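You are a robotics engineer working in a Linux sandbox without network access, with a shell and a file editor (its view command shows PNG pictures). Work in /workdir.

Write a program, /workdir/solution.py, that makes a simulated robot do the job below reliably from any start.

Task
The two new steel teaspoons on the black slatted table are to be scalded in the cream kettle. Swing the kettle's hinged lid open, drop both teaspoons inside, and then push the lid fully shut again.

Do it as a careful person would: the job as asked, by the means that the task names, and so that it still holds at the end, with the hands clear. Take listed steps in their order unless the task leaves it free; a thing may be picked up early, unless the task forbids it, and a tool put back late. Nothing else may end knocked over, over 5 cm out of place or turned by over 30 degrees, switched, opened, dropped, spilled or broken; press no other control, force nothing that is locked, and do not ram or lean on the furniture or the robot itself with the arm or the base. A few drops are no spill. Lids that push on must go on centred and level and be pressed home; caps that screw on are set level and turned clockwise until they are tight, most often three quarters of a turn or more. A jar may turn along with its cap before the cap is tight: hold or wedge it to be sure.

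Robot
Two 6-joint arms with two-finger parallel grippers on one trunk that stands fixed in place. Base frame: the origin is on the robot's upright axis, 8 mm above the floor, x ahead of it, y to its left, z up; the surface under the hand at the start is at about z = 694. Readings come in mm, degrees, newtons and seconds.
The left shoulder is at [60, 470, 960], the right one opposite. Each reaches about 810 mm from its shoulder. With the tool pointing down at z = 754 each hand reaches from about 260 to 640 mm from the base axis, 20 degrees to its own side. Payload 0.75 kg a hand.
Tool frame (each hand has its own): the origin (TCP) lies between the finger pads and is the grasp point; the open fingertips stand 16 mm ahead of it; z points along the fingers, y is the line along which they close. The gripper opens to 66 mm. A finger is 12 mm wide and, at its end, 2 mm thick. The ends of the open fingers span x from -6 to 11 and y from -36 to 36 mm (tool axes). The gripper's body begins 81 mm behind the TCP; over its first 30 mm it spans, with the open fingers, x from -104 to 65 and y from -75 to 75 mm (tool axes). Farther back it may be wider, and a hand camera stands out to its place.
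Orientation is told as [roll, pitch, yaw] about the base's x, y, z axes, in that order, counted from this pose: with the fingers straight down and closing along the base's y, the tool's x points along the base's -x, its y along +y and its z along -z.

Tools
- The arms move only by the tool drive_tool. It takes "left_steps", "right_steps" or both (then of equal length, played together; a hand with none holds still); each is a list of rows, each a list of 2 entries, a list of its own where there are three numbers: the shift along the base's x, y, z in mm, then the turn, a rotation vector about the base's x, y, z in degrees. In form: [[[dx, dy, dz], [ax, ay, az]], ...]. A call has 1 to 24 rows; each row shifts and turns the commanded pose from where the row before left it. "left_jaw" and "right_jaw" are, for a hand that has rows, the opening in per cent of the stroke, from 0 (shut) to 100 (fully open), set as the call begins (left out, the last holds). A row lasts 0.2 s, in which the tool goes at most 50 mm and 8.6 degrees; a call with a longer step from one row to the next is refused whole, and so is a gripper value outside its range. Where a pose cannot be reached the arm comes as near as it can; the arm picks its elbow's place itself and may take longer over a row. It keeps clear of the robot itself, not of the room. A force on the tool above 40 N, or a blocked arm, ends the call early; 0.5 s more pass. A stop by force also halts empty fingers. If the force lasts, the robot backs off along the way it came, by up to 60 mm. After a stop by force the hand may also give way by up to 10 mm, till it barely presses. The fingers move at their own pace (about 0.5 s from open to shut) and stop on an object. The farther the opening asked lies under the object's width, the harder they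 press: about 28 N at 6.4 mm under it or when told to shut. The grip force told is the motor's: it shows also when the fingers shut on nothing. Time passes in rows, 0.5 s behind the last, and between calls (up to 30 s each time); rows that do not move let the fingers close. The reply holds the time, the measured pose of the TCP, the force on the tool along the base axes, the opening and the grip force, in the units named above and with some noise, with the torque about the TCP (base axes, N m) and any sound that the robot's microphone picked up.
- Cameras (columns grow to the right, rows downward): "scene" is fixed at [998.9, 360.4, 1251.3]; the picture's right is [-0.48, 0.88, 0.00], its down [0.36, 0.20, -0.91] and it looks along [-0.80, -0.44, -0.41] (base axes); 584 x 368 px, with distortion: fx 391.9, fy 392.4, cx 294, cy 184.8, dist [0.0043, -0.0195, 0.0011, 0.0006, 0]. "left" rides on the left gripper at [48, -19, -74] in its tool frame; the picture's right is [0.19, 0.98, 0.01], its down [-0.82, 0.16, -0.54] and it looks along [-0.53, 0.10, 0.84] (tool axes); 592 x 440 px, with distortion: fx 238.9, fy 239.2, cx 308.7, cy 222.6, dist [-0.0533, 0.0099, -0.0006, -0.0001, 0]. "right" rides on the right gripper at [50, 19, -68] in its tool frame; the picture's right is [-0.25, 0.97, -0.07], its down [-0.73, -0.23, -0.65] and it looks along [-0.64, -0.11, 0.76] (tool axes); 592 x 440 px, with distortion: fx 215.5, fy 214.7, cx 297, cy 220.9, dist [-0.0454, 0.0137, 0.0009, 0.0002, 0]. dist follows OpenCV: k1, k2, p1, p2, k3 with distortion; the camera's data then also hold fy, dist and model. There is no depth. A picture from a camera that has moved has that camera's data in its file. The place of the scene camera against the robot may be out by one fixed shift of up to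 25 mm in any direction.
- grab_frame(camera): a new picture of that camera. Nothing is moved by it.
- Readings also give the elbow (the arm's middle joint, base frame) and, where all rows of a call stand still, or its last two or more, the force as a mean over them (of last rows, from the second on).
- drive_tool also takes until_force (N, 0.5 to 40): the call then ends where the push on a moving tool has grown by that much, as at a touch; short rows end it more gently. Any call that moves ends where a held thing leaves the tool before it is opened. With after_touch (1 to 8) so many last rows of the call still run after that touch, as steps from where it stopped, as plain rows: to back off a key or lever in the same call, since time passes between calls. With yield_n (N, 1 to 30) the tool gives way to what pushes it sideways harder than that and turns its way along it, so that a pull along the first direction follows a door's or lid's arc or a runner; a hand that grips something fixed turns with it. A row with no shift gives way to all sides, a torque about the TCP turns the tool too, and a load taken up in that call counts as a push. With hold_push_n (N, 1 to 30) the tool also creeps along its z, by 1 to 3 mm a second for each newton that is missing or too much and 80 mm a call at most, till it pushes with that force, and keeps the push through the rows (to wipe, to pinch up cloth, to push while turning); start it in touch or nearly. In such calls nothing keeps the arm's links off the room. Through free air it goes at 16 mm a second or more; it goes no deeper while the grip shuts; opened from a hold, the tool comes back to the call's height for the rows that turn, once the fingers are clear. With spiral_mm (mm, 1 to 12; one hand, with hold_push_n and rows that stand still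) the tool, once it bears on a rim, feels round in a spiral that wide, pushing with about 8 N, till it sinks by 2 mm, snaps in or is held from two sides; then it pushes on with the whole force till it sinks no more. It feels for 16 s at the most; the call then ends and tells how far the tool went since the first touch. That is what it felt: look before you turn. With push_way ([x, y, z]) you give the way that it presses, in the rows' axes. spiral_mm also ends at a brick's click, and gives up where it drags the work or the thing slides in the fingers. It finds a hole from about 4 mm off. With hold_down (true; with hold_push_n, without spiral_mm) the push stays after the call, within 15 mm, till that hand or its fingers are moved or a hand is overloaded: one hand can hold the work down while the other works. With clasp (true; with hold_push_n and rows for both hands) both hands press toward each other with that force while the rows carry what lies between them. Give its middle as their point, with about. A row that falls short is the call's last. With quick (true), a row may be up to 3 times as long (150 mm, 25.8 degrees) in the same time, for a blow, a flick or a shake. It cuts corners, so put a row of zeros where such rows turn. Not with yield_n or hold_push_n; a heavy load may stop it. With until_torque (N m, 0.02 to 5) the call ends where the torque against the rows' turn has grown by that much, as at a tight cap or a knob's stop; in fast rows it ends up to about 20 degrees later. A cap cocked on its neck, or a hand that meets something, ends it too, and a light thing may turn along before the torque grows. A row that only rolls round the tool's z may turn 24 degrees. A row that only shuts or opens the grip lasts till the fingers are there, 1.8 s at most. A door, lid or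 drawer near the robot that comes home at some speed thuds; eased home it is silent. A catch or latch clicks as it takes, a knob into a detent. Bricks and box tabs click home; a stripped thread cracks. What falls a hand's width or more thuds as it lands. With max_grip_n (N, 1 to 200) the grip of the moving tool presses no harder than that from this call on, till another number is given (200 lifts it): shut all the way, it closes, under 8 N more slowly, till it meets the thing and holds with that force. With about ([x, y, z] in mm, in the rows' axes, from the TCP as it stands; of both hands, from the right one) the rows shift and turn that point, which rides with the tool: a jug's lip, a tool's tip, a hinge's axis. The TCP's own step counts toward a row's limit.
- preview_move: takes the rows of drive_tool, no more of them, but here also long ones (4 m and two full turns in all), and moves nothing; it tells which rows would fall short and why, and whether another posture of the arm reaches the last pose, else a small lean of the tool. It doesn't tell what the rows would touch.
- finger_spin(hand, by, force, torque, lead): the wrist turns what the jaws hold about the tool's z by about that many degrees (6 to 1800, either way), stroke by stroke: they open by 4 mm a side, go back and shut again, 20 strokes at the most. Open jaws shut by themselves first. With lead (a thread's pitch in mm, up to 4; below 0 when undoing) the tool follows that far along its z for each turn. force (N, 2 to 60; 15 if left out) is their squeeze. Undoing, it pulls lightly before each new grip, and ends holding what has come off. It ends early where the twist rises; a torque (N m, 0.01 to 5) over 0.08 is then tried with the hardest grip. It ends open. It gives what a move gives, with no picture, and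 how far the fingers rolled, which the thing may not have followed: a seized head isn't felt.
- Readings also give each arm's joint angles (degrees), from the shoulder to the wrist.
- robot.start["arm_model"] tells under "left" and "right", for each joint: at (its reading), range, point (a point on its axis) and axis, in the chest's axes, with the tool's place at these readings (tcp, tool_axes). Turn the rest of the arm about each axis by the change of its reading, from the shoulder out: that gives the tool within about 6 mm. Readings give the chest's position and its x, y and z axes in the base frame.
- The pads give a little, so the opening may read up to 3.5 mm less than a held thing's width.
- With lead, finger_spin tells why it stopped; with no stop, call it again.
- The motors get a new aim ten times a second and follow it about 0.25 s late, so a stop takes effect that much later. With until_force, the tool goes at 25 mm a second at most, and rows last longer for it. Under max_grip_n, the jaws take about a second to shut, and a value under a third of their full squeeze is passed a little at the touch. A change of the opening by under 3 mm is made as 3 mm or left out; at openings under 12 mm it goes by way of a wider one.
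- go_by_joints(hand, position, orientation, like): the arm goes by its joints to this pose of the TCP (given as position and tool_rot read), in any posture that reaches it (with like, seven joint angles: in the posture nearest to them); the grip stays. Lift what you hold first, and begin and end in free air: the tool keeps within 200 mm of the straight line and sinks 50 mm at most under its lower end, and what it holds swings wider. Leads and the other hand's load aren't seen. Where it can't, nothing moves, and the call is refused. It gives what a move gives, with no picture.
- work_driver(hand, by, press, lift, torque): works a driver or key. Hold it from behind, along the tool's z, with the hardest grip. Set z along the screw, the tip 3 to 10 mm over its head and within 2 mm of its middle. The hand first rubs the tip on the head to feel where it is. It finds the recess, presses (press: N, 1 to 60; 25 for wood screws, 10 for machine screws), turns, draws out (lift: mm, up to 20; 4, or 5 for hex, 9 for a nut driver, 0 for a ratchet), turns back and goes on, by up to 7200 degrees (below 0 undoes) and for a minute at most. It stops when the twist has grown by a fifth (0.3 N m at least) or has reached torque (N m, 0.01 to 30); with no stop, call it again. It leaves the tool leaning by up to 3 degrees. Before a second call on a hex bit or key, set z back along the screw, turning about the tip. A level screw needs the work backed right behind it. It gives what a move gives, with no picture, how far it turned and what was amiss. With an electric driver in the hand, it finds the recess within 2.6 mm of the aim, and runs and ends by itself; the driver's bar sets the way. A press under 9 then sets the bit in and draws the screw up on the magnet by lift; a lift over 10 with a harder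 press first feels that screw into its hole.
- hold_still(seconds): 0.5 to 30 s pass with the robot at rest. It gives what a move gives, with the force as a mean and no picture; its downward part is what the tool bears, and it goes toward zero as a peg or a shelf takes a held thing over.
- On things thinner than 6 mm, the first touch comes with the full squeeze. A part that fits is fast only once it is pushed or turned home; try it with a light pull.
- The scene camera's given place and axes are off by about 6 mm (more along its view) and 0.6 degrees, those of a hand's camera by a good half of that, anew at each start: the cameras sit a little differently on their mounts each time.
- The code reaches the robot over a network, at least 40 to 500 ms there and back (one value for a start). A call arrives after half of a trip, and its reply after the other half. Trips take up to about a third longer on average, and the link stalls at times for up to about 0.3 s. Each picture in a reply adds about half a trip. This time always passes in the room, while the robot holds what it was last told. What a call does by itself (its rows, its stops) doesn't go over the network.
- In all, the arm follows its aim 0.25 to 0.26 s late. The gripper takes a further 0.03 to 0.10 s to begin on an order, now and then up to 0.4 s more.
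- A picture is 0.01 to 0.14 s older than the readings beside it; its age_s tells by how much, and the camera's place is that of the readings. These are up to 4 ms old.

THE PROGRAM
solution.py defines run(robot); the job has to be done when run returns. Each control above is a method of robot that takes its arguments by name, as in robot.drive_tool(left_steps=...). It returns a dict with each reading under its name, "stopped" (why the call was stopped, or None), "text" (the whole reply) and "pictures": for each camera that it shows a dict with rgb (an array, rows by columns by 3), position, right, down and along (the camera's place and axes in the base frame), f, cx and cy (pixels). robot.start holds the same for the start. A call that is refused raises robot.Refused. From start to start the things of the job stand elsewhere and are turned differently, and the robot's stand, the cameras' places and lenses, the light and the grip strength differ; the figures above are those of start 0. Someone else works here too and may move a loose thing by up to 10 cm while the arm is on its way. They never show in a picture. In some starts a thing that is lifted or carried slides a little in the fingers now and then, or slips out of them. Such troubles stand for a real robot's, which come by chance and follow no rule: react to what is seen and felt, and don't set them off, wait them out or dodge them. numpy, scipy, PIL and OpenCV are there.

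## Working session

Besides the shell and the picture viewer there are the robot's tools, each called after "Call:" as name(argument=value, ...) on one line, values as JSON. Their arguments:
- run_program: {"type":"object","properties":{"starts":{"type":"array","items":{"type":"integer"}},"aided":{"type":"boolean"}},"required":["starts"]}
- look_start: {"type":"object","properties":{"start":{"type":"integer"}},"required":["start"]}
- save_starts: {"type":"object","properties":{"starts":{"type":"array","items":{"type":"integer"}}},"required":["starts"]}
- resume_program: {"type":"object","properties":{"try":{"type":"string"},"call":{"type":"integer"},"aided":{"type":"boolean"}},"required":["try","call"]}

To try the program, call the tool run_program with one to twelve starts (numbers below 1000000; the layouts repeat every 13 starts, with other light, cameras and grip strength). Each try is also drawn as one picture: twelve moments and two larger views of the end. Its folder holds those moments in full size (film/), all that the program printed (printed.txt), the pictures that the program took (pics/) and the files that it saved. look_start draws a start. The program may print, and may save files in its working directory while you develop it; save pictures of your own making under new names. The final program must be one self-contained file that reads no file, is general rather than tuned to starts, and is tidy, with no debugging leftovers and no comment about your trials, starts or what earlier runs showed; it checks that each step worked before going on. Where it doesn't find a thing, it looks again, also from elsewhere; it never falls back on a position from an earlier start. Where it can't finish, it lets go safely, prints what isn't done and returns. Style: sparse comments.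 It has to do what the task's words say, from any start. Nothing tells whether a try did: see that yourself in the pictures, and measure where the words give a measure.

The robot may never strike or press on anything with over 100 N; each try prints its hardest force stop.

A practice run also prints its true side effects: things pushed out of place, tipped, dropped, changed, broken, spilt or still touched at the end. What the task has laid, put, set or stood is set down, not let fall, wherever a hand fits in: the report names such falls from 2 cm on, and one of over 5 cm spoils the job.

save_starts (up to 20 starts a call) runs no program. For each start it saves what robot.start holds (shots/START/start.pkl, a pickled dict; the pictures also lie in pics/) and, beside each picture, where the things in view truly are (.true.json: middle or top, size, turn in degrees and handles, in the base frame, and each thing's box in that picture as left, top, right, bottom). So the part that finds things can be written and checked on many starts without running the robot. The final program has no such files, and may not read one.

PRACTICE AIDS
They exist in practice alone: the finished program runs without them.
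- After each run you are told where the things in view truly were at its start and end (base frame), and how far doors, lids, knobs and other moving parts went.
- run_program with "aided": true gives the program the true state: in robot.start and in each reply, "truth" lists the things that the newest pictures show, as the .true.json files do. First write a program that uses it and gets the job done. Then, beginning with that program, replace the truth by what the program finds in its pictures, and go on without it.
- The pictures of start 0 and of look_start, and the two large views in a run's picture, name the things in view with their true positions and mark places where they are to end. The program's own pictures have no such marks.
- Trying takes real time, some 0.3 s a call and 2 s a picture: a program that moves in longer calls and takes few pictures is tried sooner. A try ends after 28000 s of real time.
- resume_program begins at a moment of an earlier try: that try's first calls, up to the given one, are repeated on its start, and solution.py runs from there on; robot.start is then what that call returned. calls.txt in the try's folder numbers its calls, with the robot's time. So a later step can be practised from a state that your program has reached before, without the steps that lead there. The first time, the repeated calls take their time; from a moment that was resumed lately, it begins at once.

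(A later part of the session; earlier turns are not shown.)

```bash
cd /workdir && cat src/d_spoon.py src/e_arm.py
```

```text
# A teaspoon, in its own axes: x from its middle toward the bowl. Its place is x, y and yaw.

BOWL = np.array([48.8, 0.0, 8.4])
# Half width and height above the table along the handle.
SPOON_HANDLE = np.array([[-68, -55, -35, -15, 5, 15, 25], [4.4, 4.4, 4, 3, 2.3, 2.3, 3.2], [2.6, 4.7, 8.2, 12, 13, 13.5, 10]])
SPOON_BALLS = np.array([[-63, 0, 3, 7], [-40, 0, 7, 6], [-15, 0, 11, 6], [10, 0, 12, 6], [38, 0, 6, 14], [58, 0, 6, 13]])


def spoon_outline():
    """The bowl's rim and the handle's two edges, all anticlockwise."""
    oval = heading(np.linspace(-160, 160, 36))
    bowl = oval * [22.3, 14.6, 0] * (1 - oval[:, :1] * [0, 0.15, 0]) + BOWL
    x = np.linspace(24, -69, 22)
    edge = np.stack([x, *(np.interp(x, SPOON_HANDLE[0], row) for row in SPOON_HANDLE[1:])], 1)
    return bowl, edge, edge[::-1] * [1, -1, 1]


def spoon_score(view, places, blur):
    """Is there an edge with something bright inside it all round the outline? The weakest stretches count most."""
    starts, ends = segments(spoon_outline())
    outward = unit(np.cross(ends - starts, UP))
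    inside = view.project(placed(starts - np.where(starts[:, :1] > 26, 5, 2) * outward, places))
    outside = view.project(placed(starts + 6 * outward, places))
    gleam = np.clip(sample(view.log, inside) - sample(view.log, outside), -0.15, 0.3) * sample(view.clear, outside)
    evidence = view.support(placed(starts, places), placed(ends, places), blur) + gleam
    return np.average(np.sort(evidence.reshape(-1, 11, 7).mean(2)), 1, 0.8 ** np.arange(11))


def steel_bonus(view, place):
    """Steel is brighter than the slats and glints in the bowl; a gap between slats runs on past the handle's end."""
    def level(points, share):
        return np.percentile(sample(view.log, view.project(placed(np.vstack(points), place))), share)

    bowl, left, right = spoon_outline()
    inside, outside = ([BOWL + (bowl - BOWL) * scale for scale in scales] for scales in ((0.2, 0.45, 0.7, 0.9), (1.35, 1.6)))
    bright = [level(inside, 35) - level(outside, 65),
              level([left * [1, y, 1] for y in (-0.5, 0, 0.5)], 30) - level([left + [0, 7, 0], right - [0, 7, 0]], 65)]
    beyond = segments([np.linspace([-76, y, 2], [-130, y, 0], 12) for y in (-3.5, 3.5)])
    runs_on = view.support(*(placed(points, place + grid([0], [0], span(2, 0.5))) for points in beyond), 1.0).mean(1).max()
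    return np.clip(bright, -0.2, 0.4) @ [0.3, 0.15] + 0.45 * min(level(inside, 95) - level(inside, 40), 0.6) - 0.35 * max(runs_on, 0)


def bright_ovals(view, middle, reach, count):
    """Spots on the table that could be a spoon's bowl."""
    cell = 2.0
    xs, ys = middle[0] + span(reach[0] + 32, cell), middle[1] + span(reach[1] + 32, cell)
    table = grid(xs, ys, BOWL[2:]).reshape(len(xs), len(ys), 3)
    clear = cv2.erode(view.sees(table).astype(np.float32), np.ones((5, 5)))
    if not clear.any():
        return []
    flat = sample(view.log, view.project(table))
    ground = cv2.medianBlur((flat * 45).astype(np.uint8), 41) / np.float32(45)
    layers = blurred(np.dstack([edge_field(flat, clear), clear * np.clip(3 * (flat - ground), 0, 1)]), 0.8)
    best = 0
    for yaw in range(0, 360, 24):
        rim = ((spoon_outline()[0] - BOWL) @ about("z", yaw))[:, :2] / cell + 16
        shape = cv2.fillPoly(np.zeros((33, 33), np.uint8), [(16 * rim).astype(np.int32)], 255, cv2.LINE_AA, 4) / np.float32(255)
        pattern = np.dstack([edge_field(shape, np.ones_like(shape)), shape - blurred(shape, 3)])
        best = np.maximum(best, cv2.matchTemplate(layers, pattern, cv2.TM_CCORR))
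    peaks = (best == cv2.dilate(best, np.ones((9, 9)))) & (best > 1)
    return table[16:-16, 16:-16][peaks][np.argsort(-best[peaks])[:count]]


def overlap(a, b):
    apart = length(placed(SPOON_BALLS[:, :3], a)[0, :, None] - placed(SPOON_BALLS[:, :3], b)[0])
    return apart[-2:, -2:].min() < 15 or (apart.min(1) < 15).sum() >= 4


def find_spoons(view, middle, reach):
    """Scores and places of what looks like a teaspoon, best first."""
    yaws, rough = np.arange(-180, 180, 2.0), []
    for spot in bright_ovals(view, middle, reach, 60):
        places = np.column_stack([(spot - BOWL[0] * heading(yaws))[:, :2], yaws])
        scores = spoon_score(view, places, view.blur_for(2.0, spot))
        peaks = (scores > np.roll(scores, 1)) & (scores > np.roll(scores, -1))
        rough += best_first(zip(scores[peaks], places[peaks]))[:3]
    fits, found = [], []
    for _, place in best_first(rough)[:36]:
        blur = view.blur_for(2.0, [*place[:2], 0])
        place, _ = climb(lambda rows: spoon_score(view, rows, blur), place, 2.0, 2)
        place, score = climb(lambda rows: spoon_score(view, rows, 0.6) - (rows[:, 3] / 25) ** 2, np.r_[place, 0], 1.0, 3)
        fits.append((score + steel_bonus(view, place[:3]), place[:3]))
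    for score, place in best_first(fits):
        if not any(overlap(place, other) for _, other in found):
            found.append((score, place))
    return found


def pale_things(view, middle, reach):
    """Points of the table that something broad and pale covers."""
    xs, ys = middle[0] + span(reach[0], 3), middle[1] + span(reach[1], 3)
    table = grid(xs, ys, [15]).reshape(len(xs), len(ys), 3)
    flat, seen = sample(view.log, view.project(table)), view.sees(table)
    pale = seen & (flat > np.median(flat[seen]) + 0.8)
    return table[::3, ::3][cv2.morphologyEx(pale.astype(np.uint8), cv2.MORPH_OPEN, np.ones((5, 5)))[::3, ::3] > 0]


def same_spoon(a, b):
    return length(a[:2] - b[:2]) < 30 and abs(wrap(a[2] - b[2])) < 15


def agreed(sightings):
    """Places from several views, weighted by how clearly and how often they showed."""
    ranked = []
    for place in (place for found in sightings for _, place in found):
        if not any(same_spoon(place, other) for _, other in ranked):
            weight = sum(max([score - 0.5 for score, other in found if same_spoon(place, other)], default=0) for found in sightings)
            ranked.append((weight, place))
    return best_first(ranked)


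# Arms

STROKE = 66.0
FINGERTIP = np.array([3.5, 0.0, 16.0])
PLATFORM_FRONT, PLATFORM_TOP, PLATFORM_BOTTOM = 200.0, 840.0, 760.0
TABLE_FRONT, CLUTTER_HEIGHT = 280.0, 40.0
CRANK = 11.23
LIMITS = np.array([[-125, -60, 42, -125, 12, -170], [125, 66, 160, 125, 122, 170]])
DETOURS = grid([0, -12, 12, -25, 25], [0, -4, -8, -16, -30, -48], [0, 12, 30], [0], [0, 25], [0])
# How far the joints' readings and the camera's three axes tend to be out.
DOUBTS = np.array([1.5, 0.6, 0.8, 3, 2, 3, 0.4, 0.4, 0.4])
# How far a joint's aim has to lead it before friction lets it move.
SLACK = np.array([0.2, 0.75, 0.5, 0.0, 0.15, 0.0])
# Degrees that a joint gives per N m.
GIVE = np.array([0.5, 0.33, 0.2, 1.0, 0.5, 1.0])
# Balls (x, y, z, radius in tool axes) that enclose one finger and the rest of the hand.
FINGER_BALLS = np.array([[3.5, 2, 11, 5], [2, 5, -2, 9], [1, 8, -17, 14], [0, 13, -36, 21], [0, 16, -62, 27]])
HAND_BALLS = np.array([[0, 48, -92, 27], [0, -48, -92, 27], [0, 0, -105, 36], [0, 0, -150, 38], [0, 0, -195, 38],
                       [-50, 0, -105, 26], [-82, 0, -102, 29], [45, 0, -86, 28]])


class Arm:
    def __init__(self, rig, name, table_z):
        self.rig, self.name = rig, name
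        model = rig.robot.start["arm_model"][name]
        points = np.array(model["point"])
        self.shoulder = points[1] + rig.reply["chest position"]
        self.side = np.sign(self.shoulder[1])
        self.upper, self.fore, self.hand = length(np.diff([*points[1::2], model["tcp"]], axis=0))
        self.origin, self.offsets, self.mount_turn, self.sightings = table_z * UP, np.zeros(6), np.zeros(3), []
        self.lead, self.strained = np.zeros(6), 0.0
        self.eye = self.way_out = self.hold = self.picked_at = None
        self.load = ()

    def read(self, key):
        return np.array(self.rig.reply[f"{self.name}_{key}"], float)

    @property
    def told(self):
        """The tool's pose as the motors tell it."""
        return self.read("position"), Rotation.from_euler("xyz", self.read("tool_rot"), degrees=True).as_matrix() @ pointing(0)

    @property
    def q(self):
        p, R = self.told
        return self.joints(p - self.origin, R) + self.offsets

    @property
    def p(self):
        return self.links(self.q)[2]

    @property
    def R(self):
        return self.links(self.q)[3]

    @property
    def opening(self):
        return float(self.read("gripper_width"))

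    @property
    def push(self):
        return float(self.read("wrist_force")[2])

    def joints(self, p, R):
        wrist = p + self.origin - self.hand * R[..., 2] - self.shoulder
        reach = length(wrist)
        bend = np.arccos(np.clip((reach ** 2 - self.upper ** 2 - self.fore ** 2) / (2 * self.upper * self.fore), -1, 1))
        lift = np.arccos(wrist[..., 2] / reach) - np.angle(self.upper + self.fore * np.exp(1j * bend))
        waist, shoulder, elbow = bearing(wrist), np.degrees(lift) - CRANK, np.degrees(bend) + CRANK
        W = inverse(about("z", waist) @ about("y", shoulder + elbow)) @ R
        pitch = np.degrees(np.arccos(np.clip(W[..., 2, 2], -1, 1)))
        return np.stack([waist, shoulder, elbow, bearing(W[..., 2]), pitch, bearing(W[..., 2, :] * [-1, 1, 1])], -1)

    def links(self, q):
        """Elbow, wrist, TCP and tool axes at these joint angles."""
        waist = about("z", q[..., 0])
        fore = waist @ about("y", q[..., 1] + q[..., 2])
        R = fore @ about("z", q[..., 3]) @ about("y", q[..., 4]) @ about("z", q[..., 5])
        elbow = self.shoulder - self.origin + self.upper * (waist @ about("y", q[..., 1] + CRANK))[..., 2]
        wrist = elbow + self.fore * fore[..., 2]
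        return elbow, wrist, wrist + self.hand * R[..., 2], R

    def camera(self, q, mount_turn):
        p, R = self.links(q)[2:]
        R = R @ turn(mount_turn)
        return p + R @ self.eye.p, R @ self.eye.R

    def learn(self, axes, height):
        """Fit the joints' offsets and the table's height to the camera's axes and heights seen so far."""
        self.sightings.append((self.q - self.offsets, axes, height))
        readings, axes, heights = map(np.array, zip(*self.sightings))

        def residuals(v):
            p, R = self.camera(readings + v[:6], v[6:9])
            return np.r_[turn_of(R @ inverse(axes)).ravel() / 0.25, (p[:, 2] - v[9] - heights) / 1.5, v[:9] / DOUBTS]

        v = least_squares(residuals, np.r_[self.offsets, self.mount_turn, 0], loss="soft_l1", x_scale=np.r_[DOUBTS, 10]).x
        self.offsets, self.mount_turn, self.origin = v[:6], v[6:9], self.origin + v[9] * UP

    def ease(self, p, R):
        """Degrees to the nearest joint limit; negative where the pose is out of reach."""
        q = self.joints(p, R) - self.offsets
        return np.minimum(q - LIMITS[0], LIMITS[1] - q).min(-1)

    def balls(self, q, opening=None, load=()):
        """Middles and radii of balls round the forearm and hand, and the fingers if their opening is given."""
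        elbow, wrist, p, R = self.links(q)
        parts = [HAND_BALLS, np.reshape(load, (-1, 4))]
        if opening is not None:
            parts += [(FINGER_BALLS + [0, opening / 2, 0, 0]) * [1, side, 1, 1] for side in (1, -1)]
        parts = np.vstack(parts)
        fore = wrist[..., None, :] + np.linspace(0.2, 0.8, 4)[:, None] * (elbow - wrist)[..., None, :]
        return np.concatenate([fore, p[..., None, :] + parts[:, :3] @ inverse(R)], -2), np.r_[[38] * 4, parts[:, 3]]

    def bulk(self):
        return self.balls(self.q, self.opening)

    def clearance(self, q, obstacle, opening=None, load=()):
        middles, radii = self.balls(q, opening, load)
        z = middles[..., 2] + self.origin[2]
        platform = np.hypot(np.maximum(middles[..., 0] - PLATFORM_FRONT, 0), z - np.clip(z, PLATFORM_BOTTOM, PLATFORM_TOP))
        return (np.minimum(obstacle(middles), platform) - radii).min(-1)

    def call(self, rows, **options):
        self.rig.reply = self.rig.listen(self.rig.robot.drive_tool(**{f"{self.name}_steps": rows}, **options))
        if self.rig.reply["stopped"]:
            self.lead, self.strained = np.zeros(6), 0.0
            raise Trouble(self.rig.reply["stopped"].split(";")[0])

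    def grip(self, opening, force=200):
        self.call([STILL] * 4, max_grip_n=force, **{f"{self.name}_jaw": 100 * opening / STROKE})

    def open_to(self, opening):
        if abs(self.opening - opening) > 4:
            self.grip(opening)

    def divided(self, path, pace):
        """Joint waypoints at most pace mm and 7 degrees of the tool apart."""
        points = [path[0]]
        for a, b in zip(path, path[1:]):
            p, R = self.links(np.linspace(a, b, 9))[2:]
            steps = 8 * max(length(np.diff(p, axis=0)).max() / pace, length(turn_of(R[1:] @ inverse(R[:-1]))).max() / 7)
            points += list(np.linspace(a, b, int(steps) + 2)[1:])
        return np.array(points)

    def rows(self, path):
        p, R = self.links(path - self.offsets)[2:]
        rows = []
        for shift, spin in zip(np.diff(p, axis=0), turn_of(R[1:] @ inverse(R[:-1]))):
            n = int(max(length(shift) / 48, length(spin) / 8.4)) + 1
            rows += [[(shift / n).tolist(), (spin / n).tolist()]] * n
        return rows

    def drive(self, path, pace):
        path = self.divided([self.q, *path], pace)
        leads = [self.lead]
        for step in np.diff(path, axis=0):
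            leads.append(np.clip(leads[-1] + 4 * step, -SLACK, SLACK))
        rows = self.rows(path + leads) + [STILL]
        self.lead = np.zeros(6)
        for i in range(0, len(rows), 24):
            self.call(rows[i:i + 24])
        self.lead = np.clip(leads[-1] + path[-1] - self.q, -SLACK, SLACK)

    def line(self, p, R=None, pace=20.0):
        R = self.R if R is None else R
        shares = np.linspace(0, 1, int(length(p - self.p) / 18) + 2)[1:, None]
        self.drive(self.joints(self.p + shares * (p - self.p), turn(shares * turn_of(R @ self.R.T)) @ self.R), pace)

    def settle(self, p, R, within=1.5, pace=20.0):
        for _ in range(5):
            if length(p - self.p) < within and length(turn_of(R @ self.R.T)) < within + 0.5:
                break
            self.line(p, R, pace)

    def strain(self, force):
        """Pull upward by about that many newtons more, or press down if negative."""
        levers = np.degrees(self.links(self.q + np.eye(6))[2] - self.p)[:, 2] / 1000
        self.call(self.rows(np.linspace(self.q, self.q + force * levers * GIVE, 3)) + [STILL] * 2)
        self.lead = np.sign(force * levers) * SLACK
        self.strained += force

    def relax(self):
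        while abs(self.strained) > 1:
            self.strain(-np.clip(self.strained, -12, 12))
            self.lead = -self.lead

    def press(self, force, done=lambda: False):
        """Bear down till it is done or the force reads that much. Returns whether something took the push."""
        lowest = self.p[2] - 25
        for _ in range(18):
            self.strain(-3.0)
            if done() or self.push > force:
                return True
            if self.p[2] < lowest:
                break
        return False

    def travel(self, p, R, pace=36.0):
        """Go to a pose through free air, raising, drawing in and swinging the arm as far as the way needs it."""
        def gaps(q):
            obstacles = lambda points: self.rig.from_things(points, self), lambda points: points[..., 2] - CLUTTER_HEIGHT
            return np.stack([self.clearance(q, obstacle, self.opening, self.load) for obstacle in obstacles], -1)

        def room(*path):
            """What is left over the wanted gaps, which narrow toward the way's ends."""
            q = self.divided(path, 15)
            wanted = end_gaps - 3 + 0.25 * length(self.links(q)[2] - ends)[..., None]
            return (gaps(q) - wanted.min(0, initial=35)).min()

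        def risk(q):
            """A load is carried low and over the table."""
            x, _, z = self.links(q)[2].T
            return bool(len(self.load)) * (0.1 * np.maximum(z - max(p[2], self.p[2]), 0) + np.maximum(TABLE_FRONT + 40 - x, 0))

        start, end = self.q, self.joints(p, R)
        ends, end_gaps = np.array([[self.p], [p]]), gaps(np.array([[start], [end]]))
        for wanted in (0, -8, -20):
            if room(start, end) >= wanted:
                return self.drive([end], pace)
            outs, ins = ([via for via in np.clip(q + DETOURS, *LIMITS) if room(q, via) >= wanted] for q in (start, end))
            first, second = np.reshape(list(product(outs, ins)), (-1, 2, 6)).swapaxes(0, 1)
            cost = length(first - start) + length(second - end) + risk(first) + risk((first + second) / 2) + risk(second)
            for i in np.argsort(cost)[:3000]:
                if room(first[i], second[i]) >= wanted:
                    return self.drive([first[i], second[i], end], pace)
        raise Trouble(f"no free way for the {self.name} arm")
```

```bash
cd /workdir && cat src/f_plan.py src/g_rig.py
```

```text
# Choosing poses

KNOB_IN_TOOL = np.array([3.5, 0.0, 5.0])
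HANDLE_IN_TOOL = np.array([3.5, 0.0, 3.0])
HANDLE = np.array([84.0, 0.0, 178.0])
SPOUT = np.array([-66.0, 0.0, 196.0])
KNOB_OPENING, HANDLE_OPENING, SPOON_OPENING, DROP_OPENING = 45.0, 52.0, 28.0, 46.0
SPOON_IN_SIGHT = np.array([-30.0, 0.0, 95.0])
SPOON_GRIP = -15.0
HOLDING_BACK = 55.0
KNOB_REACH = 750.0
RELAY_COST = 2.5


def shortfall(value, wanted):
    """A cost that starts below the wanted margin and forbids a negative one."""
    return np.where(value < 0, np.inf, (np.maximum(wanted - value, 0) / wanted) ** 2)


def from_balls(points, middles, radii):
    return (length(points[..., None, :] - middles) - radii).min(-1)


def pose_cost(arm, p, R, obstacle, opening=None, load=()):
    cost = shortfall(arm.ease(p, R), 15)
    ok = np.isfinite(cost)
    cost[ok] += shortfall(arm.clearance(arm.joints(p[ok], R[ok]), obstacle, opening, load) - 5, 20)
    return cost


def knob_pose(kettle, hold, angle, back=0.0):
    """The tool on the knob. A hold is its turn on the knob, its lean against the lid, and how that changes as the lid opens."""
    twist, lean, change = np.transpose(hold)
    R = kettle.lid_axes(angle) @ pointing(twist, lean + change * angle / LID_OPEN)
    return kettle.on_lid(KNOB, angle) - R @ (KNOB_IN_TOOL + back * UP), R


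def knob_holds(arm, kettle, top):
    """Costs and holds for swinging the lid between shut and that angle, best first.

    A knob that has to turn in the fingers drags the kettle along, and a stretched arm has little feel.
    """
    changes = span(50, 10)
    twist, lean, change = grid(np.arange(-180, 180, 15), span(60, 10), changes).T
    holds = np.stack([twist, lean, change], 1)
    cost = (change / 40) ** 2 + np.sin(np.radians(twist)) ** 2 * (top / 400 + np.abs(change) / 50)
    cost += 0.6 * (lean / 60) ** 2 + 0.6 * ((lean + change) / 70) ** 4
    q = np.array([arm.joints(*knob_pose(kettle, holds, angle)) for angle in np.linspace(0, top + 3, 7)])
    cost += shortfall(60 - np.abs(np.diff(q, axis=0)).max((0, 2)), 30) + 2 * shortfall(q[0, :, 2] - 48, 24)
    for angle, back in [(0, 50), (top, 45)] + [(angle, 0) for angle in np.linspace(0, top, int(top / 30) + 2)]:
        ok = np.isfinite(cost)
        cost[ok] += pose_cost(arm, *knob_pose(kettle, holds[ok], angle, back), kettle.with_lid(angle).distance)
    best = cost.reshape(-1, len(changes)).argmin(1) + np.arange(0, len(cost), len(changes))
    best = best[np.argsort(cost[best])]
    return cost[best], holds[best]


def plan_swing(arms, kettle, top):
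    """The cost, the arm and its hold."""
    options = [(costs[0], arm, holds[0]) for arm in arms for costs, holds in [knob_holds(arm, kettle, top)]]
    return min(options, key=lambda option: option[0])


def spout_pose(kettle, R, back=0.0):
    """The tool with its tips on the spout, R being in the kettle's axes."""
    return kettle.p + kettle.R @ SPOUT - kettle.R @ R @ FINGERTIP + back * UP, kettle.R @ R


def handle_pose(kettle, R, back=0.0):
    return kettle.p + kettle.R @ HANDLE - kettle.R @ R @ (HANDLE_IN_TOOL + back * UP), kettle.R @ R


def slant_cost(R):
    """Fingers down and camera up is best."""
    return 0.3 * (1 + R[:, 2, 2]) + 0.1 * (1 - R[:, 2, 0]) ** 2


def spout_ways(arm, kettle):
    yaw, lean, spin = grid(span(90, 10), np.arange(20, 61, 10), [0, 90, 180, 270]).T
    ways = pointing(yaw, lean) @ about("z", spin)
    cost = sum(pose_cost(arm, *spout_pose(kettle, ways, back), kettle.distance) for back in (0, HOLDING_BACK))
    off_lid = arm.clearance(arm.joints(*spout_pose(kettle, ways, -6)), lambda points: kettle.from_lid(points, 8), 0)
    return cost + slant_cost(ways) + shortfall(off_lid - 6, 10), ways


def plan_opening(arms, kettle, limit=np.inf):
    """Which arm swings the lid and how, and how the other one holds the spout down; None if that costs over limit."""
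    plan = None
    for holder, puller in (arms, arms[::-1]):
        if length((kettle.p - puller.shoulder)[:2]) > KNOB_REACH:
            continue
        cost, ways = spout_ways(holder, kettle)
        if cost.min() >= limit:
            continue
        q = np.stack([holder.joints(*spout_pose(kettle, ways, back)) for back in (0, HOLDING_BACK)], 1)
        for hold_cost, hold in zip(*knob_holds(puller, kettle, LID_OPEN)):
            ok = np.flatnonzero(hold_cost + cost < limit)
            if not len(ok):
                break
            sweep = [puller.joints(*knob_pose(kettle, hold, angle, back)) for angle, back in ((0, 0), (LID_AJAR, 0), (0, 50))]
            middles, radii = puller.balls(np.array(sweep), KNOB_OPENING)
            room = holder.clearance(q[ok], lambda points: from_balls(points, np.vstack(middles), np.tile(radii, 3)), 0)
            total = hold_cost + cost[ok] + shortfall(room.min(1) - 5, 30)
            if total.min() < limit:
                limit, plan = total.min(), (puller, hold, holder, ways[ok[total.argmin()]])
    return plan


def plan_slide(arms, kettle, goal):
    """The arm and its way of pinching the handle to slide the kettle to goal, or None."""
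    roll, flip, lean = grid(span(50, 10), [0, 180], span(50, 10)).T
    ways, options = about("x", roll) @ pointing(flip, lean), []
    poses = [handle_pose(kettle.toward(goal, share), ways) for share in np.linspace(0, 1, 11)]
    poses += [handle_pose(end, ways, HOLDING_BACK) for end in (kettle, goal)]
    for arm in arms:
        cost = slant_cost(ways) + pose_cost(arm, *poses[0], kettle.distance)
        cost += np.max([pose_cost(arm, *pose, lambda points: points[..., 2]) for pose in poses], 0)
        options.append((-cost.min(), arm, ways[cost.argmin()]))
    merit, arm, way = best_first(options)[0]
    return (arm, way) if np.isfinite(merit) else None


def handier_place(arms, kettle, obstacles):
    """The nearest free place at which both arms can open the kettle and, if possible, the far one can fill it; or None."""
    far, fallback = max(arms, key=lambda arm: length(arm.shoulder - kettle.p)), None
    moves = grid(np.arange(10, 261, 25), span(40, 20), span(140, 20))
    for distance, veer, spin in moves[np.argsort(length(moves / [50, 70, 40]))]:
        goal = Kettle(*(kettle.p + distance * heading(bearing(far.shoulder - kettle.p) + veer))[:2], kettle.yaw + spin)
        room = [kettle.toward(goal, share).from_body(obstacles).min(initial=20) for share in np.linspace(0, 1, 10)]
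        if goal.p[0] < min(kettle.p[0], TABLE_FRONT + 80) or min(room) < room[0] - 1:
            continue
        fills = plan_drop(far, goal.with_lid(LID_OPEN), spoon_balls(np.zeros(4)))[0] < 0.8 * RELAY_COST
        if (fills or not fallback) and plan_opening(arms, goal, 1.3) and plan_slide(arms, kettle, goal):
            if fills:
                return goal
            fallback = goal
    return fallback


def plan_look(arm, target, distance, worth, obstacle):
    """The cost and pose of a look at target; worth rates cameras by their places and a test of what they see."""
    yaw, lean, side, aim = grid(np.arange(-180, 180, 15), np.arange(-30, 81, 10), span(30, 15), [5, 17, 29]).T
    R = pointing(yaw, lean, side)
    p = target - (R @ (arm.eye.p + distance * about("y", -aim)[..., 2])[..., None])[..., 0]
    cost = pose_cost(arm, p, R, obstacle, STROKE) + (arm.joints(p, R)[:, 5] / 300) ** 2
    p, R, cost = (values[np.isfinite(cost)] for values in (p, R, cost))
    if not len(cost):
        return np.inf, None, None
    cost -= 5 * worth(p + R @ arm.eye.p, lambda points: arm.eye.sees((points - p[:, None]) @ R))
    return cost.min(), p[cost.argmin()], R[cost.argmin()]


def clear_sight(cameras, cells, kettle):
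    """How well each camera resolves each spot of the table, from 0 to 1, the kettle hiding some."""
    rays = cameras[:, None] - cells
    hidden = [length((cells + rays * z / rays[..., 2:] - kettle.p)[..., :2]) < 85 for z in (0, 100, 200)]
    return np.minimum(rays[..., 2] * 450 ** 2 / length(rays) ** 3, 1) * ~np.any(hidden, 0)


def spoon_pose(place, hold):
    """The tool on a spoon's handle. A hold is its flip and twist against the spoon, its lean and its sideways tilt."""
    (x, y, yaw), (flip, twist, lean, side) = np.transpose(place), np.transpose(hold)
    R = pointing(yaw + flip + twist, lean, side)
    lift = 2.0 + np.abs(R[..., 2, :2]) @ [5, SPOON_OPENING / 2 - 4]
    return np.stack(np.broadcast_arrays(x, y, lift), -1) + SPOON_GRIP * heading(yaw) - R @ FINGERTIP, R


def spoon_look_pose(place, hold):
    R = spoon_pose(place, hold)[1]
    return place * [1, 1, 0] - R @ SPOON_IN_SIGHT, R


def spoon_balls(hold):
    """Balls round a held spoon from its handle's end to its bowl, in tool axes."""
    p, R = spoon_pose(np.zeros(3), hold * [1, 0, 1, 1])
    return np.column_stack([(SPOON_BALLS[:, :3] - p) @ R, SPOON_BALLS[:, 3]])


def spoon_cost(arm, place, hold, obstacle):
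    p, R = spoon_pose(place, hold)
    cost = pose_cost(arm, p, R, obstacle, SPOON_OPENING) + pose_cost(arm, p, R, lambda points: points[..., 2] - 25)
    return cost + pose_cost(arm, p + 40 * UP, R, obstacle, SPOON_OPENING) + ((hold[..., 1:] / [40, 40, 18]) ** 2).sum(-1)


def spoon_holds(arm, place, obstacle):
    """The cost and the best hold for each way round."""
    best = []
    for flip in (0, 180):
        holds = grid([flip], span(40, 10), span(50, 5), span(20, 5))
        cost = spoon_cost(arm, place, holds, obstacle) + np.minimum(pose_cost(arm, *spoon_look_pose(place, holds), obstacle, STROKE), 3)
        best += [(cost.min(), holds[cost.argmin()])] if np.isfinite(cost.min()) else []
    return best


def plan_drop(arm, kettle, load):
    """The cost, the tool's places above and in the mouth, and its axes, with the spoon hanging steeply."""
    yaw, lean, spin = grid(bearing(kettle.p - arm.shoulder) + span(90, 15), np.arange(20, 91, 10), np.arange(-180, 180, 15)).T
    R = pointing(yaw, lean) @ about("z", spin)
    slope = np.degrees(np.arcsin(np.abs(R[:, 2] @ unit(load[-1, :3] - load[0, :3]))))
    i, dx, dy, depth = grid(np.flatnonzero(slope > 52), [-24, -12, 0, 12], span(24, 12), [8, 20, 35]).T
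    R, slope = R[i.astype(int)], slope[i.astype(int)]
    ends = load[[0, -1], :3] @ inverse(R)
    p = kettle.p + np.stack([dx, dy, RIM + 8 - depth - ends[..., 2].min(1)], 1) @ kettle.R.T - ends.mean(1) * [1, 1, 0]
    above = p + (depth + 25)[:, None] * UP
    spread = length((p[:, None] + ends - kettle.p)[..., :2]).max(1)
    cost = shortfall(50 - spread, 35) + ((90 - slope) / 60) ** 2 + ((35 - depth) / 50) ** 2
    for place in (p, above):
        ok = np.isfinite(cost)
        cost[ok] += pose_cost(arm, place[ok], R[ok], kettle.distance, DROP_OPENING, load)
    best = cost.argmin()
    return cost[best], above[best], p[best], R[best]


def plan_relay(giver, taker, hold, kettle, obstacles):
    """A free place on the table where one arm can lay its spoon for the other, or None."""
    places = grid(np.arange(TABLE_FRONT + 30, 500, 20), span(200, 20), np.arange(-180, 180, 15))
    spoon = placed(SPOON_BALLS[:, :3], places)
    room = np.minimum(kettle.distance(spoon) - 20, spoon[..., 0] - TABLE_FRONT + 10)
    if len(obstacles):
        room = np.minimum(room, cKDTree(obstacles).query(spoon)[0])
    cost = shortfall(room.min(1) - 25, 40) + 0.4 * np.cos(np.radians(places[:, 2])) ** 8
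    places, cost = places[np.isfinite(cost)], cost[np.isfinite(cost)]
    cost += spoon_cost(giver, places, hold, kettle.distance)
    cost += np.min([spoon_cost(taker, places, other, kettle.distance) for other in grid([0, 180], [0], span(15, 15), [0])], 0)
    return places[cost.argmin()] if np.isfinite(cost).any() else None


# Looking

TABLE_GUESS = 700.0
KETTLE_AREA = [470, -60], [200, 360]
SPOON_AREA = [430, 20], [230, 460]
KETTLE_SEEN, KETTLE_GLIMPSED = 0.09, 0.035
SPOON_SEEN, SPOON_GLIMPSED = 0.7, 0.5
EVERY_WAY = np.arange(-180, 180, 6)
EITHER_LID = LID_DOWN, LID_UP
SIGHTING_POSTURES = np.array([[0, 26, 55, -45, 100, -50], [-45, -4, 82, 0, 90, 0], [-72, 10, 78, 45, 95, 50]])


class Rig:
    """The arms, the cameras and what they have shown."""

    def __init__(self, robot):
        self.robot, self.reply = robot, robot.start
        self.arms = [Arm(self, "left", TABLE_GUESS), Arm(self, "right", TABLE_GUESS)]
        self.scene = self.slats = self.kettle = self.last_seen = self.home = None
        self.handled, self.sounds = False, ""
        self.spoons, self.clutter, self.likely = [], np.zeros((0, 3)), np.array([400, 0, 0])

    def other(self, arm):
        return self.arms[arm is self.arms[0]]

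    def from_things(self, points, arm):
        room = from_balls(points, *self.other(arm).bulk())
        return room if self.kettle is None else np.minimum(room, self.kettle.distance(points))

    def obstacles(self):
        return np.vstack([self.clutter, *(placed(np.vstack(spoon_outline()), place)[0] for place in self.spoons[:2])])

    def listen(self, reply):
        self.sounds += str(reply.get("heard") or "")
        return reply

    def grab(self, camera):
        return View(self.listen(self.robot.grab_frame(camera=camera))["pictures"][camera])

    def park(self, *arms):
        for arm in arms:
            p = np.array([330, 540 * arm.side, 420])
            if length(arm.p - p) > 40:
                arm.travel(p, pointing(75 * arm.side, 20))

    def level_scene(self):
        for _ in range(3):
            self.scene = self.grab("scene")
            fit = self.scene.fit_slats(self.scene.p[2] - TABLE_GUESS - 15, 50)
            if fit:
                self.slats = about("z", bearing(fit[0][:, 0]))
                self.scene.R, self.scene.p[2] = self.slats @ fit[0].T @ self.scene.R, fit[1]
                return
        raise Trouble("the slatted table is not seen")

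    def find_eye(self, arm):
        """Place the hand's camera against its fingers, and keep a margin round what they hide."""
        fits = []
        for lean in (20, 40, 0):
            if fits:
                arm.line(arm.p, pointing(75 * arm.side, lean))
            eye = self.grab(arm.name).in_tool(*arm.told)
            fits = best_first([*fits, eye.find_mount(arm.opening)])
            if fits[0][0] > 0.45:
                break
        arm.eye, eye.p = eye, fits[0][1]
        eye.hide_fingers(arm.opening)
        eye.clear = cv2.erode(eye.clear, np.ones((31, 31)))

    def calibrate(self):
        self.park(*self.arms)
        self.level_scene()
        for arm in self.arms:
            self.find_eye(arm)
            for posture in SIGHTING_POSTURES:
                arm.travel(*arm.links(posture * [arm.side, 1, 1, arm.side, 1, arm.side])[2:])
                self.hand_view(arm)
            self.park(arm)
        if min(len(arm.sightings) for arm in self.arms) < 2:
            raise Trouble("a hand's camera does not see the slatted table")

    def scene_view(self):
        view = self.grab("scene")
        view.p, view.R = self.scene.p, self.scene.R
        for arm in self.arms if self.kettle else ():
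            view.hide_balls(*arm.bulk(), self.kettle.p + 100 * UP)
        return view

    def hand_view(self, arm):
        """A picture referred to the table, which also tells how the arm truly stands."""
        view = self.grab(arm.name)
        view.p, view.R = arm.eye.p, arm.eye.R
        view.hide_fingers(arm.opening)
        view.p, view.R = arm.camera(arm.q, arm.mount_turn)
        doubt = 40 if len(arm.sightings) < 3 else 12
        fit = view.fit_slats(view.p[2], doubt)
        if fit and length(turn_of(self.slats @ fit[0].T)) < 0.3 * doubt and abs(fit[1] - view.p[2]) < doubt:
            arm.learn(self.slats @ fit[0].T @ view.R, fit[1])
            view.p, view.R = arm.camera(arm.q, arm.mount_turn)
        view.hide_balls(*self.other(arm).bulk(), view.p + 500 * view.R[:, 2])
        return view

    def look_at(self, target, distance, worth, arms=None):
        def obstacle(points):
            return np.minimum(self.kettle.distance(points) - 30, points[..., 2] - 110) if self.kettle else points[..., 2] - 320

        plans = [(*plan_look(arm, target, distance, worth, obstacle), arm) for arm in arms or self.arms]
        cost, p, R, arm = min(plans, key=lambda plan: plan[0])
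        if not np.isfinite(cost):
            raise Trouble("there is no place to look from")
        self.park(self.other(arm))
        arm.travel(p, R)
        arm.open_to(STROKE)
        return self.hand_view(arm)

    def look_at_kettle(self, kettle, distance, rise, arms=None):
        """A hand's view of the kettle's top from that many degrees above, rather from the spout's side."""
        top = kettle.p + RIM * UP
        outline = kettle.p + np.vstack([top_outline(kettle.lid)[0][::6], np.linspace([70, 0, 180], [125, 0, 170], 5)]) @ kettle.R.T

        def worth(cameras, sees):
            toward = unit(cameras - top)
            return sees(outline).mean(1) - ((np.degrees(np.arcsin(toward[:, 2])) - rise) / 45) ** 2 - 0.15 * toward @ kettle.R[:, 0]

        return self.look_at(top, distance, worth, arms)

    def note_kettle(self, place, lid):
        """Returns how far it stands from where it was last seen. If someone else moved it, its home moves along."""
        now = Kettle(*place[:3], lid)
        before, self.home = self.last_seen or now, self.home or now
        if now.apart(before) > 25 and not self.handled:
            self.home = Kettle(*(self.home.p + now.p - before.p)[:2], self.home.yaw + now.yaw - before.yaw)
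        self.kettle = self.last_seen = now
        self.handled &= any(arm.way_out for arm in self.arms)
        return now.apart(before)

    def locate_kettle(self):
        """Find the kettle in the scene, then from above, and bring the scene camera in line with the hand's."""
        self.park(*self.arms)
        score, rough, lid = find_kettle(self.scene_view(), *KETTLE_AREA, EVERY_WAY, EITHER_LID)
        self.kettle = Kettle(*rough[:3], lid) if score > KETTLE_SEEN else None
        for guess in [self.kettle] * bool(self.kettle) + [Kettle(450, y, 0) for y in (-200, -20, 160)]:
            view = self.look_at_kettle(guess, 280, 65)
            score, place, lid = find_kettle(view, guess.p, [130, 130], EVERY_WAY, EITHER_LID)
            if score > KETTLE_SEEN:
                self.note_kettle(place, lid)
                score, rough, _ = find_kettle(self.scene_view(), place, [44, 44], place[2] + span(6, 6), [[lid]])
                if score > KETTLE_GLIMPSED:
                    self.scene.p = self.scene.p + self.kettle.p - rough[[0, 1, 3]]
                return
        raise Trouble("the kettle is not found")

    def agree_on_kettle(self):
        self.locate_kettle()
        for arm in self.arms:
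            self.align(arm, self.look_at_kettle(self.kettle, 240, 55, [arm]))

    def fit_near(self, view, lids):
        return find_kettle(view, self.kettle.p, [16, 16], self.kettle.yaw + span(8, 4), [lids], 1.0)

    def refit_kettle(self, view, lids):
        """The fit near its last place, unless there is a clearly better one farther off."""
        near = self.fit_near(view, lids)
        far = find_kettle(view, self.kettle.p, [128, 128], EVERY_WAY, [lids])
        return far if far[0] > max(near[0] + 0.03, KETTLE_SEEN) else near

    def check_kettle(self):
        """How far the scene camera shows the kettle to have moved."""
        view = self.scene_view()
        score, place, lid = self.refit_kettle(view, [self.kettle.lid])
        if score < KETTLE_GLIMPSED or (self.kettle.open and score < self.refit_kettle(view, LID_DOWN)[0] - 0.005):
            raise Trouble("the kettle or its lid is not as it was")
        return self.note_kettle(place, lid)

    def align(self, arm, view):
        """Shift an arm's idea of where it is till its camera has the kettle in the right place."""
        score, place, lid = self.fit_near(view, EITHER_LID[self.kettle.open])
        weight = np.interp(score, [KETTLE_GLIMPSED, KETTLE_SEEN], [0, 1])
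        arm.origin[:2] += weight * (place[:2] - self.kettle.p[:2])
        if weight > 0.5:
            self.kettle = Kettle(*self.kettle.p[:2], place[2], lid)

    def check_lid(self):
        """See whether the lid stands open: with the arms out of the way and, in doubt, from close by."""
        self.park(*self.arms)
        view, margin = self.scene_view(), 0.0
        for rise in (45, 30, None):
            down, up = (self.refit_kettle(view, lids) for lids in EITHER_LID)
            margin += up[0] - down[0]
            score, place, lid = up if margin > 0 else down
            if score < KETTLE_SEEN:
                self.locate_kettle()
                break
            self.note_kettle(place, lid)
            if abs(margin) > 0.035 or rise is None:
                break
            view = self.look_at_kettle(self.kettle, 280, rise)
        return self.kettle.open

    def survey(self, wanted):
        """Look over the table till that many teaspoons have shown clearly, and list the likely ones."""
        def sightings(view):
            self.kettle.hide_in(view)
            return [(score, place) for score, place in find_spoons(view, *SPOON_AREA) if score > SPOON_GLIMPSED and place[0] < 630]

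        self.park(*self.arms)
        seen, self.clutter = [sightings(self.scene_view())], np.zeros((0, 3))
        cells = grid(np.arange(260, 630, 30), span(450, 30), [0])
        need = 1 / (1 + (length(cells - self.likely) / 300) ** 4)
        for score, place in seen[0]:
            need += 20 * (score - SPOON_GLIMPSED) * (length(cells[:, :2] - place[:2]) < 90)
        need *= length(cells - self.kettle.p) > 85
        for _ in range(6):
            target = cells[(np.exp(-(length(cells - cells[:, None]) / 170) ** 2) @ need).argmax()]
            view = self.look_at(target, 380, lambda cameras, sees: sees(cells) * clear_sight(cameras, cells, self.kettle) @ need / need.sum())
            seen.append(sightings(view))
            need *= 1 - 0.8 * (view.sees(cells[None]) * clear_sight(view.p[None], cells, self.kettle))[0]
            self.clutter = np.vstack([self.clutter, pale_things(view, *SPOON_AREA)])
            ranked = agreed(seen[::-1])
            if sum(weight > 0.33 for weight, _ in ranked) >= wanted:
                break
        self.spoons = [place for weight, place in ranked if weight > 0.12]
```

```bash
cd /workdir && cat src/h_job.py
```

```text
# The job

EMPTY = 1.2


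class Job(Rig):
    def __init__(self, robot):
        super().__init__(robot)
        self.inside = self.maybe_inside = self.misses = 0

    @property
    def surely_left(self):
        return self.inside + self.maybe_inside < 2

    def attempt(self, step, tries):
        for left in reversed(range(tries)):
            try:
                return step()
            except (Trouble, self.robot.Refused) as trouble:
                if not left:
                    raise
                print(f"Trying again: {trouble}")
                self.stand_back()

    def let_go(self, arm):
        """Ease off, open the fingers and leave by the way they came."""
        if arm.way_out is not None:
            (way, opening), arm.way_out = arm.way_out, None
            arm.relax()
            arm.open_to(opening)
            arm.line(arm.p + arm.R @ way)

    def stand_back(self):
        for arm in self.arms:
            if arm.hold is not None and arm.opening < EMPTY:
                # A spoon that slipped over the mouth may be inside; a search of the table settles it.
                self.maybe_inside += length((arm.p - self.kettle.p)[:2]) < 110
                arm.hold, arm.load, self.spoons, self.likely = None, (), [], arm.p * [1, 1, 0]
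        for move in (self.let_go, self.put_spoon_back, self.park, self.park):
            for arm in sorted(self.arms, key=lambda arm: -arm.p[2]):
                try:
                    move(arm)
                except (Trouble, self.robot.Refused) as trouble:
                    print(f"While standing back: {trouble}")

    def reach_for(self, arm, pose, opening, back):
        """Bring the fingers to pose(0) on the kettle by way of pose(back), looking as they near it."""
        p, R = pose(back)
        arm.travel(p, R)
        arm.open_to(opening)
        arm.way_out = (p - pose(0)[0]) @ R, opening
        for distance, within in ((back / 2, 3.0), (0, 1.5)):
            if self.check_kettle() > 18:
                raise Trouble("the kettle has moved")
            self.align(arm, self.hand_view(arm))
            self.handled |= not distance
            arm.settle(*pose(distance), within)

    def reach_knob(self, arm, hold):
        self.reach_for(arm, lambda back: knob_pose(self.kettle, hold, self.kettle.lid, back), KNOB_OPENING, 45)

    def pinch(self, arm, what):
        arm.grip(0)
        if not 17 < arm.opening < 30:
            raise Trouble(f"the fingers missed the {what}")

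    def slide_kettle(self, goal):
        plan = plan_slide(self.arms, self.kettle, goal)
        if plan is None:
            raise Trouble("the kettle's handle is out of reach")
        arm, way = plan
        self.park(self.other(arm))
        self.reach_for(arm, lambda back: handle_pose(self.kettle, way, back), HANDLE_OPENING, HOLDING_BACK)
        self.pinch(arm, "handle")
        poses = [handle_pose(self.kettle.toward(goal, share), way) for share in np.linspace(0.1, 1, 10)]
        self.kettle = self.kettle.toward(goal, 1)
        arm.drive([arm.joints(p + 3 * UP, R) for p, R in poses], 5)
        self.let_go(arm)
        self.check_lid()

    def unlatch(self, puller, holder):
        """Pull harder little by little, holding the kettle down the firmer, till the lid comes up."""
        height = puller.p[2]
        for _ in range(24):
            puller.strain(2)
            if puller.p[2] > height + 5:
                puller.strained = 0.0
                return
            if puller.push < -30:
                break
            if holder.push < min(4 - puller.push, 25):
                holder.strain(-3.0)
        raise Trouble("the lid's catch did not give")

    def swing(self, arm, hold, start, end):
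        """A light pinch lets the knob turn in the fingers, and a slightly low arc keeps the kettle on the table."""
        arm.grip(0, 8)
        angles = np.linspace(start, end, int(abs(end - start) / 6) + 2)[1:]
        for stretch in np.array_split(angles, len(angles) // 5 + 1):
            poses = [knob_pose(self.kettle, hold, angle) for angle in stretch]
            arm.drive([arm.joints(p - 3 * UP, R) for p, R in poses], 5)
            self.kettle = self.kettle.with_lid(stretch[-1])
            if arm.opening < 8:
                raise Trouble("the knob slipped out of the fingers")

    def open_lid(self):
        if self.check_lid():
            return
        for limit in (1.6, 2.2, 2.2):
            plan = plan_opening(self.arms, self.kettle, limit)
            goal = None if plan else handier_place(self.arms, self.kettle, self.obstacles())
            if goal is None:
                break
            self.slide_kettle(goal)
        plan = plan or plan_opening(self.arms, self.kettle)
        if plan is None:
            raise Trouble("the two arms cannot both reach the kettle")
        puller, hold, holder, way = plan
        self.park(puller)
        self.reach_for(holder, lambda back: spout_pose(self.kettle, way, back), 0, HOLDING_BACK)
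        if not holder.press(16):
            raise Trouble("the kettle is not held down")
        self.reach_knob(puller, hold)
        self.pinch(puller, "knob")
        self.unlatch(puller, holder)
        self.swing(puller, hold, 5, LID_AJAR)
        self.let_go(holder)
        self.park(holder)
        self.swing(puller, hold, LID_AJAR, LID_OPEN + 2)
        self.let_go(puller)
        if not self.check_lid():
            raise Trouble("the lid did not stay open")
        self.sounds = ""

    def choose_hold(self, place):
        options = []
        for arm in self.arms:
            for cost, hold in spoon_holds(arm, place, self.kettle.distance):
                options.append((-cost - min(plan_drop(arm, self.kettle, spoon_balls(hold))[0], RELAY_COST), arm, hold))
        if not options:
            raise Trouble("a teaspoon lies out of reach")
        return best_first(options)[0][1:]

    def eye_spoon(self, place):
        """Look closely till the spoon is where the hand expects it. Returns the arm, its hold and the place."""
        for _ in range(4):
            arm, hold = self.choose_hold(place)
            p, R = spoon_look_pose(place, hold)
            if np.isfinite(pose_cost(arm, p[None], R[None], self.kettle.distance, STROKE)[0]):
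                self.park(self.other(arm))
                arm.open_to(STROKE)
                arm.travel(p, R)
                view = self.hand_view(arm)
            else:
                spoon = placed(SPOON_BALLS[:, :3], place)[0]
                view = self.look_at(place * [1, 1, 0], 240, lambda cameras, sees: sees(spoon).mean(1) * clear_sight(cameras, spoon, self.kettle).mean(1), [arm])
            self.kettle.hide_in(view)
            found = [(score - length(seen[:2] - place[:2]) / 500, seen) for score, seen in find_spoons(view, place, [170, 170])
                     if score > (SPOON_GLIMPSED if same_spoon(seen, place) and self.surely_left else SPOON_SEEN)]
            if not found:
                return None
            expected, place = place, best_first(found)[0][1]
            if same_spoon(place, expected) and np.isfinite(spoon_cost(arm, place, hold[None], self.kettle.distance)[0]):
                return arm, hold, place
        return None

    def pick(self, arm, hold, place):
        p, R = spoon_pose(place, hold)
        arm.open_to(SPOON_OPENING)
        arm.travel(p + 40 * UP, R)
        arm.way_out = 70 * R[2], SPOON_OPENING
        arm.settle(p + 18 * UP, R, 2.5)
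        arm.settle(p, R, 2.0, 8)
        if self.misses % 2:
            arm.line(p - 5 * UP, R, 3)
        arm.grip(0)
        if not EMPTY < arm.opening < 12:
            self.misses += 1
            raise Trouble("the fingers missed the teaspoon")
        arm.way_out, arm.hold, arm.load, arm.picked_at = None, hold, spoon_balls(hold), place
        self.maybe_inside = min(self.maybe_inside, 1 - self.inside)
        arm.line(p + 80 * UP, R, 12)

    def check_grip(self, arm):
        if arm.opening < EMPTY:
            raise Trouble("the teaspoon slipped out of the fingers")

    def release(self, arm, opening, way_out):
        self.check_grip(arm)
        self.sounds = ""
        arm.grip(opening)
        arm.hold, arm.load, arm.way_out = None, (), (way_out @ arm.R, opening)

    def lay_down(self, arm, place):
        p, R = spoon_pose(place, arm.hold * [1, 0, 1, 1])
        arm.travel(p + 70 * UP, R)
        arm.settle(p + 15 * UP, R, 3)
        arm.settle(p, R, 2, 6)
        self.release(arm, SPOON_OPENING, 70 * UP)
        self.spoons.insert(0, place)
        self.let_go(arm)

    def put_spoon_back(self, arm):
        if arm.hold is not None:
            self.lay_down(arm, arm.picked_at)

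    def deliver(self, arm):
        """Drop the held spoon in, or lay it ready for the other arm. It stays held if the kettle has moved meanwhile."""
        self.check_grip(arm)
        cost, above, p, R = plan_drop(arm, self.kettle, arm.load)
        if cost > RELAY_COST and cost > plan_drop(self.other(arm), self.kettle, arm.load)[0]:
            place = plan_relay(arm, self.other(arm), arm.hold, self.kettle, self.obstacles())
            if place is not None:
                self.lay_down(arm, place)
                return
        if not np.isfinite(cost):
            raise Trouble("the kettle's mouth is out of reach")
        arm.travel(above, R, 28)
        if self.check_kettle() > 12:
            return
        arm.settle(above, R, 3)
        arm.settle(p, R, 3, 10)
        self.release(arm, DROP_OPENING, above - p)
        if "thud" not in self.sounds:
            arm.grip(DROP_OPENING + 12)
        self.inside += "thud" in self.sounds
        self.maybe_inside += "thud" not in self.sounds
        self.let_go(arm)

    def next_spoon(self):
        """The arm, its hold and the place for a teaspoon that lies on the table, or None."""
        self.spoons = self.spoons[:2 - self.inside]
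        for afresh in (False, True):
            if afresh:
                self.survey(2 - self.inside)
            while self.spoons:
                target = self.eye_spoon(self.spoons.pop(0))
                if target:
                    return target
        return None

    def load_spoons(self):
        for _ in range(20):
            carrier = next((arm for arm in self.arms if arm.hold is not None), None)
            if carrier:
                self.deliver(carrier)
                continue
            if self.inside == 2:
                return
            self.open_lid()
            target = self.next_spoon()
            if target:
                self.pick(*target)
            elif self.surely_left:
                raise Trouble("a teaspoon is not found")
            else:
                return
        raise Trouble("the teaspoons do not get into the kettle")

    def shut_lid(self):
        top = LID_OPEN if self.check_lid() else 0
        cost, arm, hold = plan_swing(self.arms, self.kettle, top)
        if not np.isfinite(cost):
            raise Trouble("the lid is out of reach")
        self.park(self.other(arm))
        self.reach_knob(arm, hold)
        if self.kettle.open:
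            self.pinch(arm, "knob")
            self.swing(arm, hold, self.kettle.lid, 4)
            arm.grip(KNOB_OPENING)
        arm.way_out = 50 * arm.R[2], KNOB_OPENING
        arm.line(*knob_pose(self.kettle, hold, 0), 6)
        arm.press(26, lambda: "click" in self.sounds)
        self.let_go(arm)
        if self.check_lid() or "click" not in self.sounds:
            raise Trouble("the lid has not clicked home")

    def put_kettle_back(self):
        for _ in range(3):
            if self.kettle.apart(self.home) < 25:
                return
            self.slide_kettle(self.home)
        raise Trouble("the kettle is not back in its place")

    def tidy_up(self):
        for arm in self.arms:
            self.put_spoon_back(arm)
        if self.home:
            self.check_lid()
            self.put_kettle_back()


def run(robot):
    job = Job(robot)
    work = [("check the cameras", job.calibrate, 2), ("find the kettle", job.agree_on_kettle, 2),
            ("find the teaspoons", lambda: job.survey(2), 2), ("open the lid", job.open_lid, 7),
            ("drop both teaspoons in", job.load_spoons, 8), ("push the lid shut", job.shut_lid, 5)]
    for steps in (work, [("leave things in their places", job.tidy_up, 4)]):
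        try:
            while steps:
                job.attempt(*steps[0][1:])
                print(f"Done: {steps.pop(0)[0]}.")
        except (Trouble, robot.Refused) as trouble:
            print(f"Giving up: {trouble}. Not done: {', '.join(step[0] for step in steps)}.")
        job.stand_back()
```

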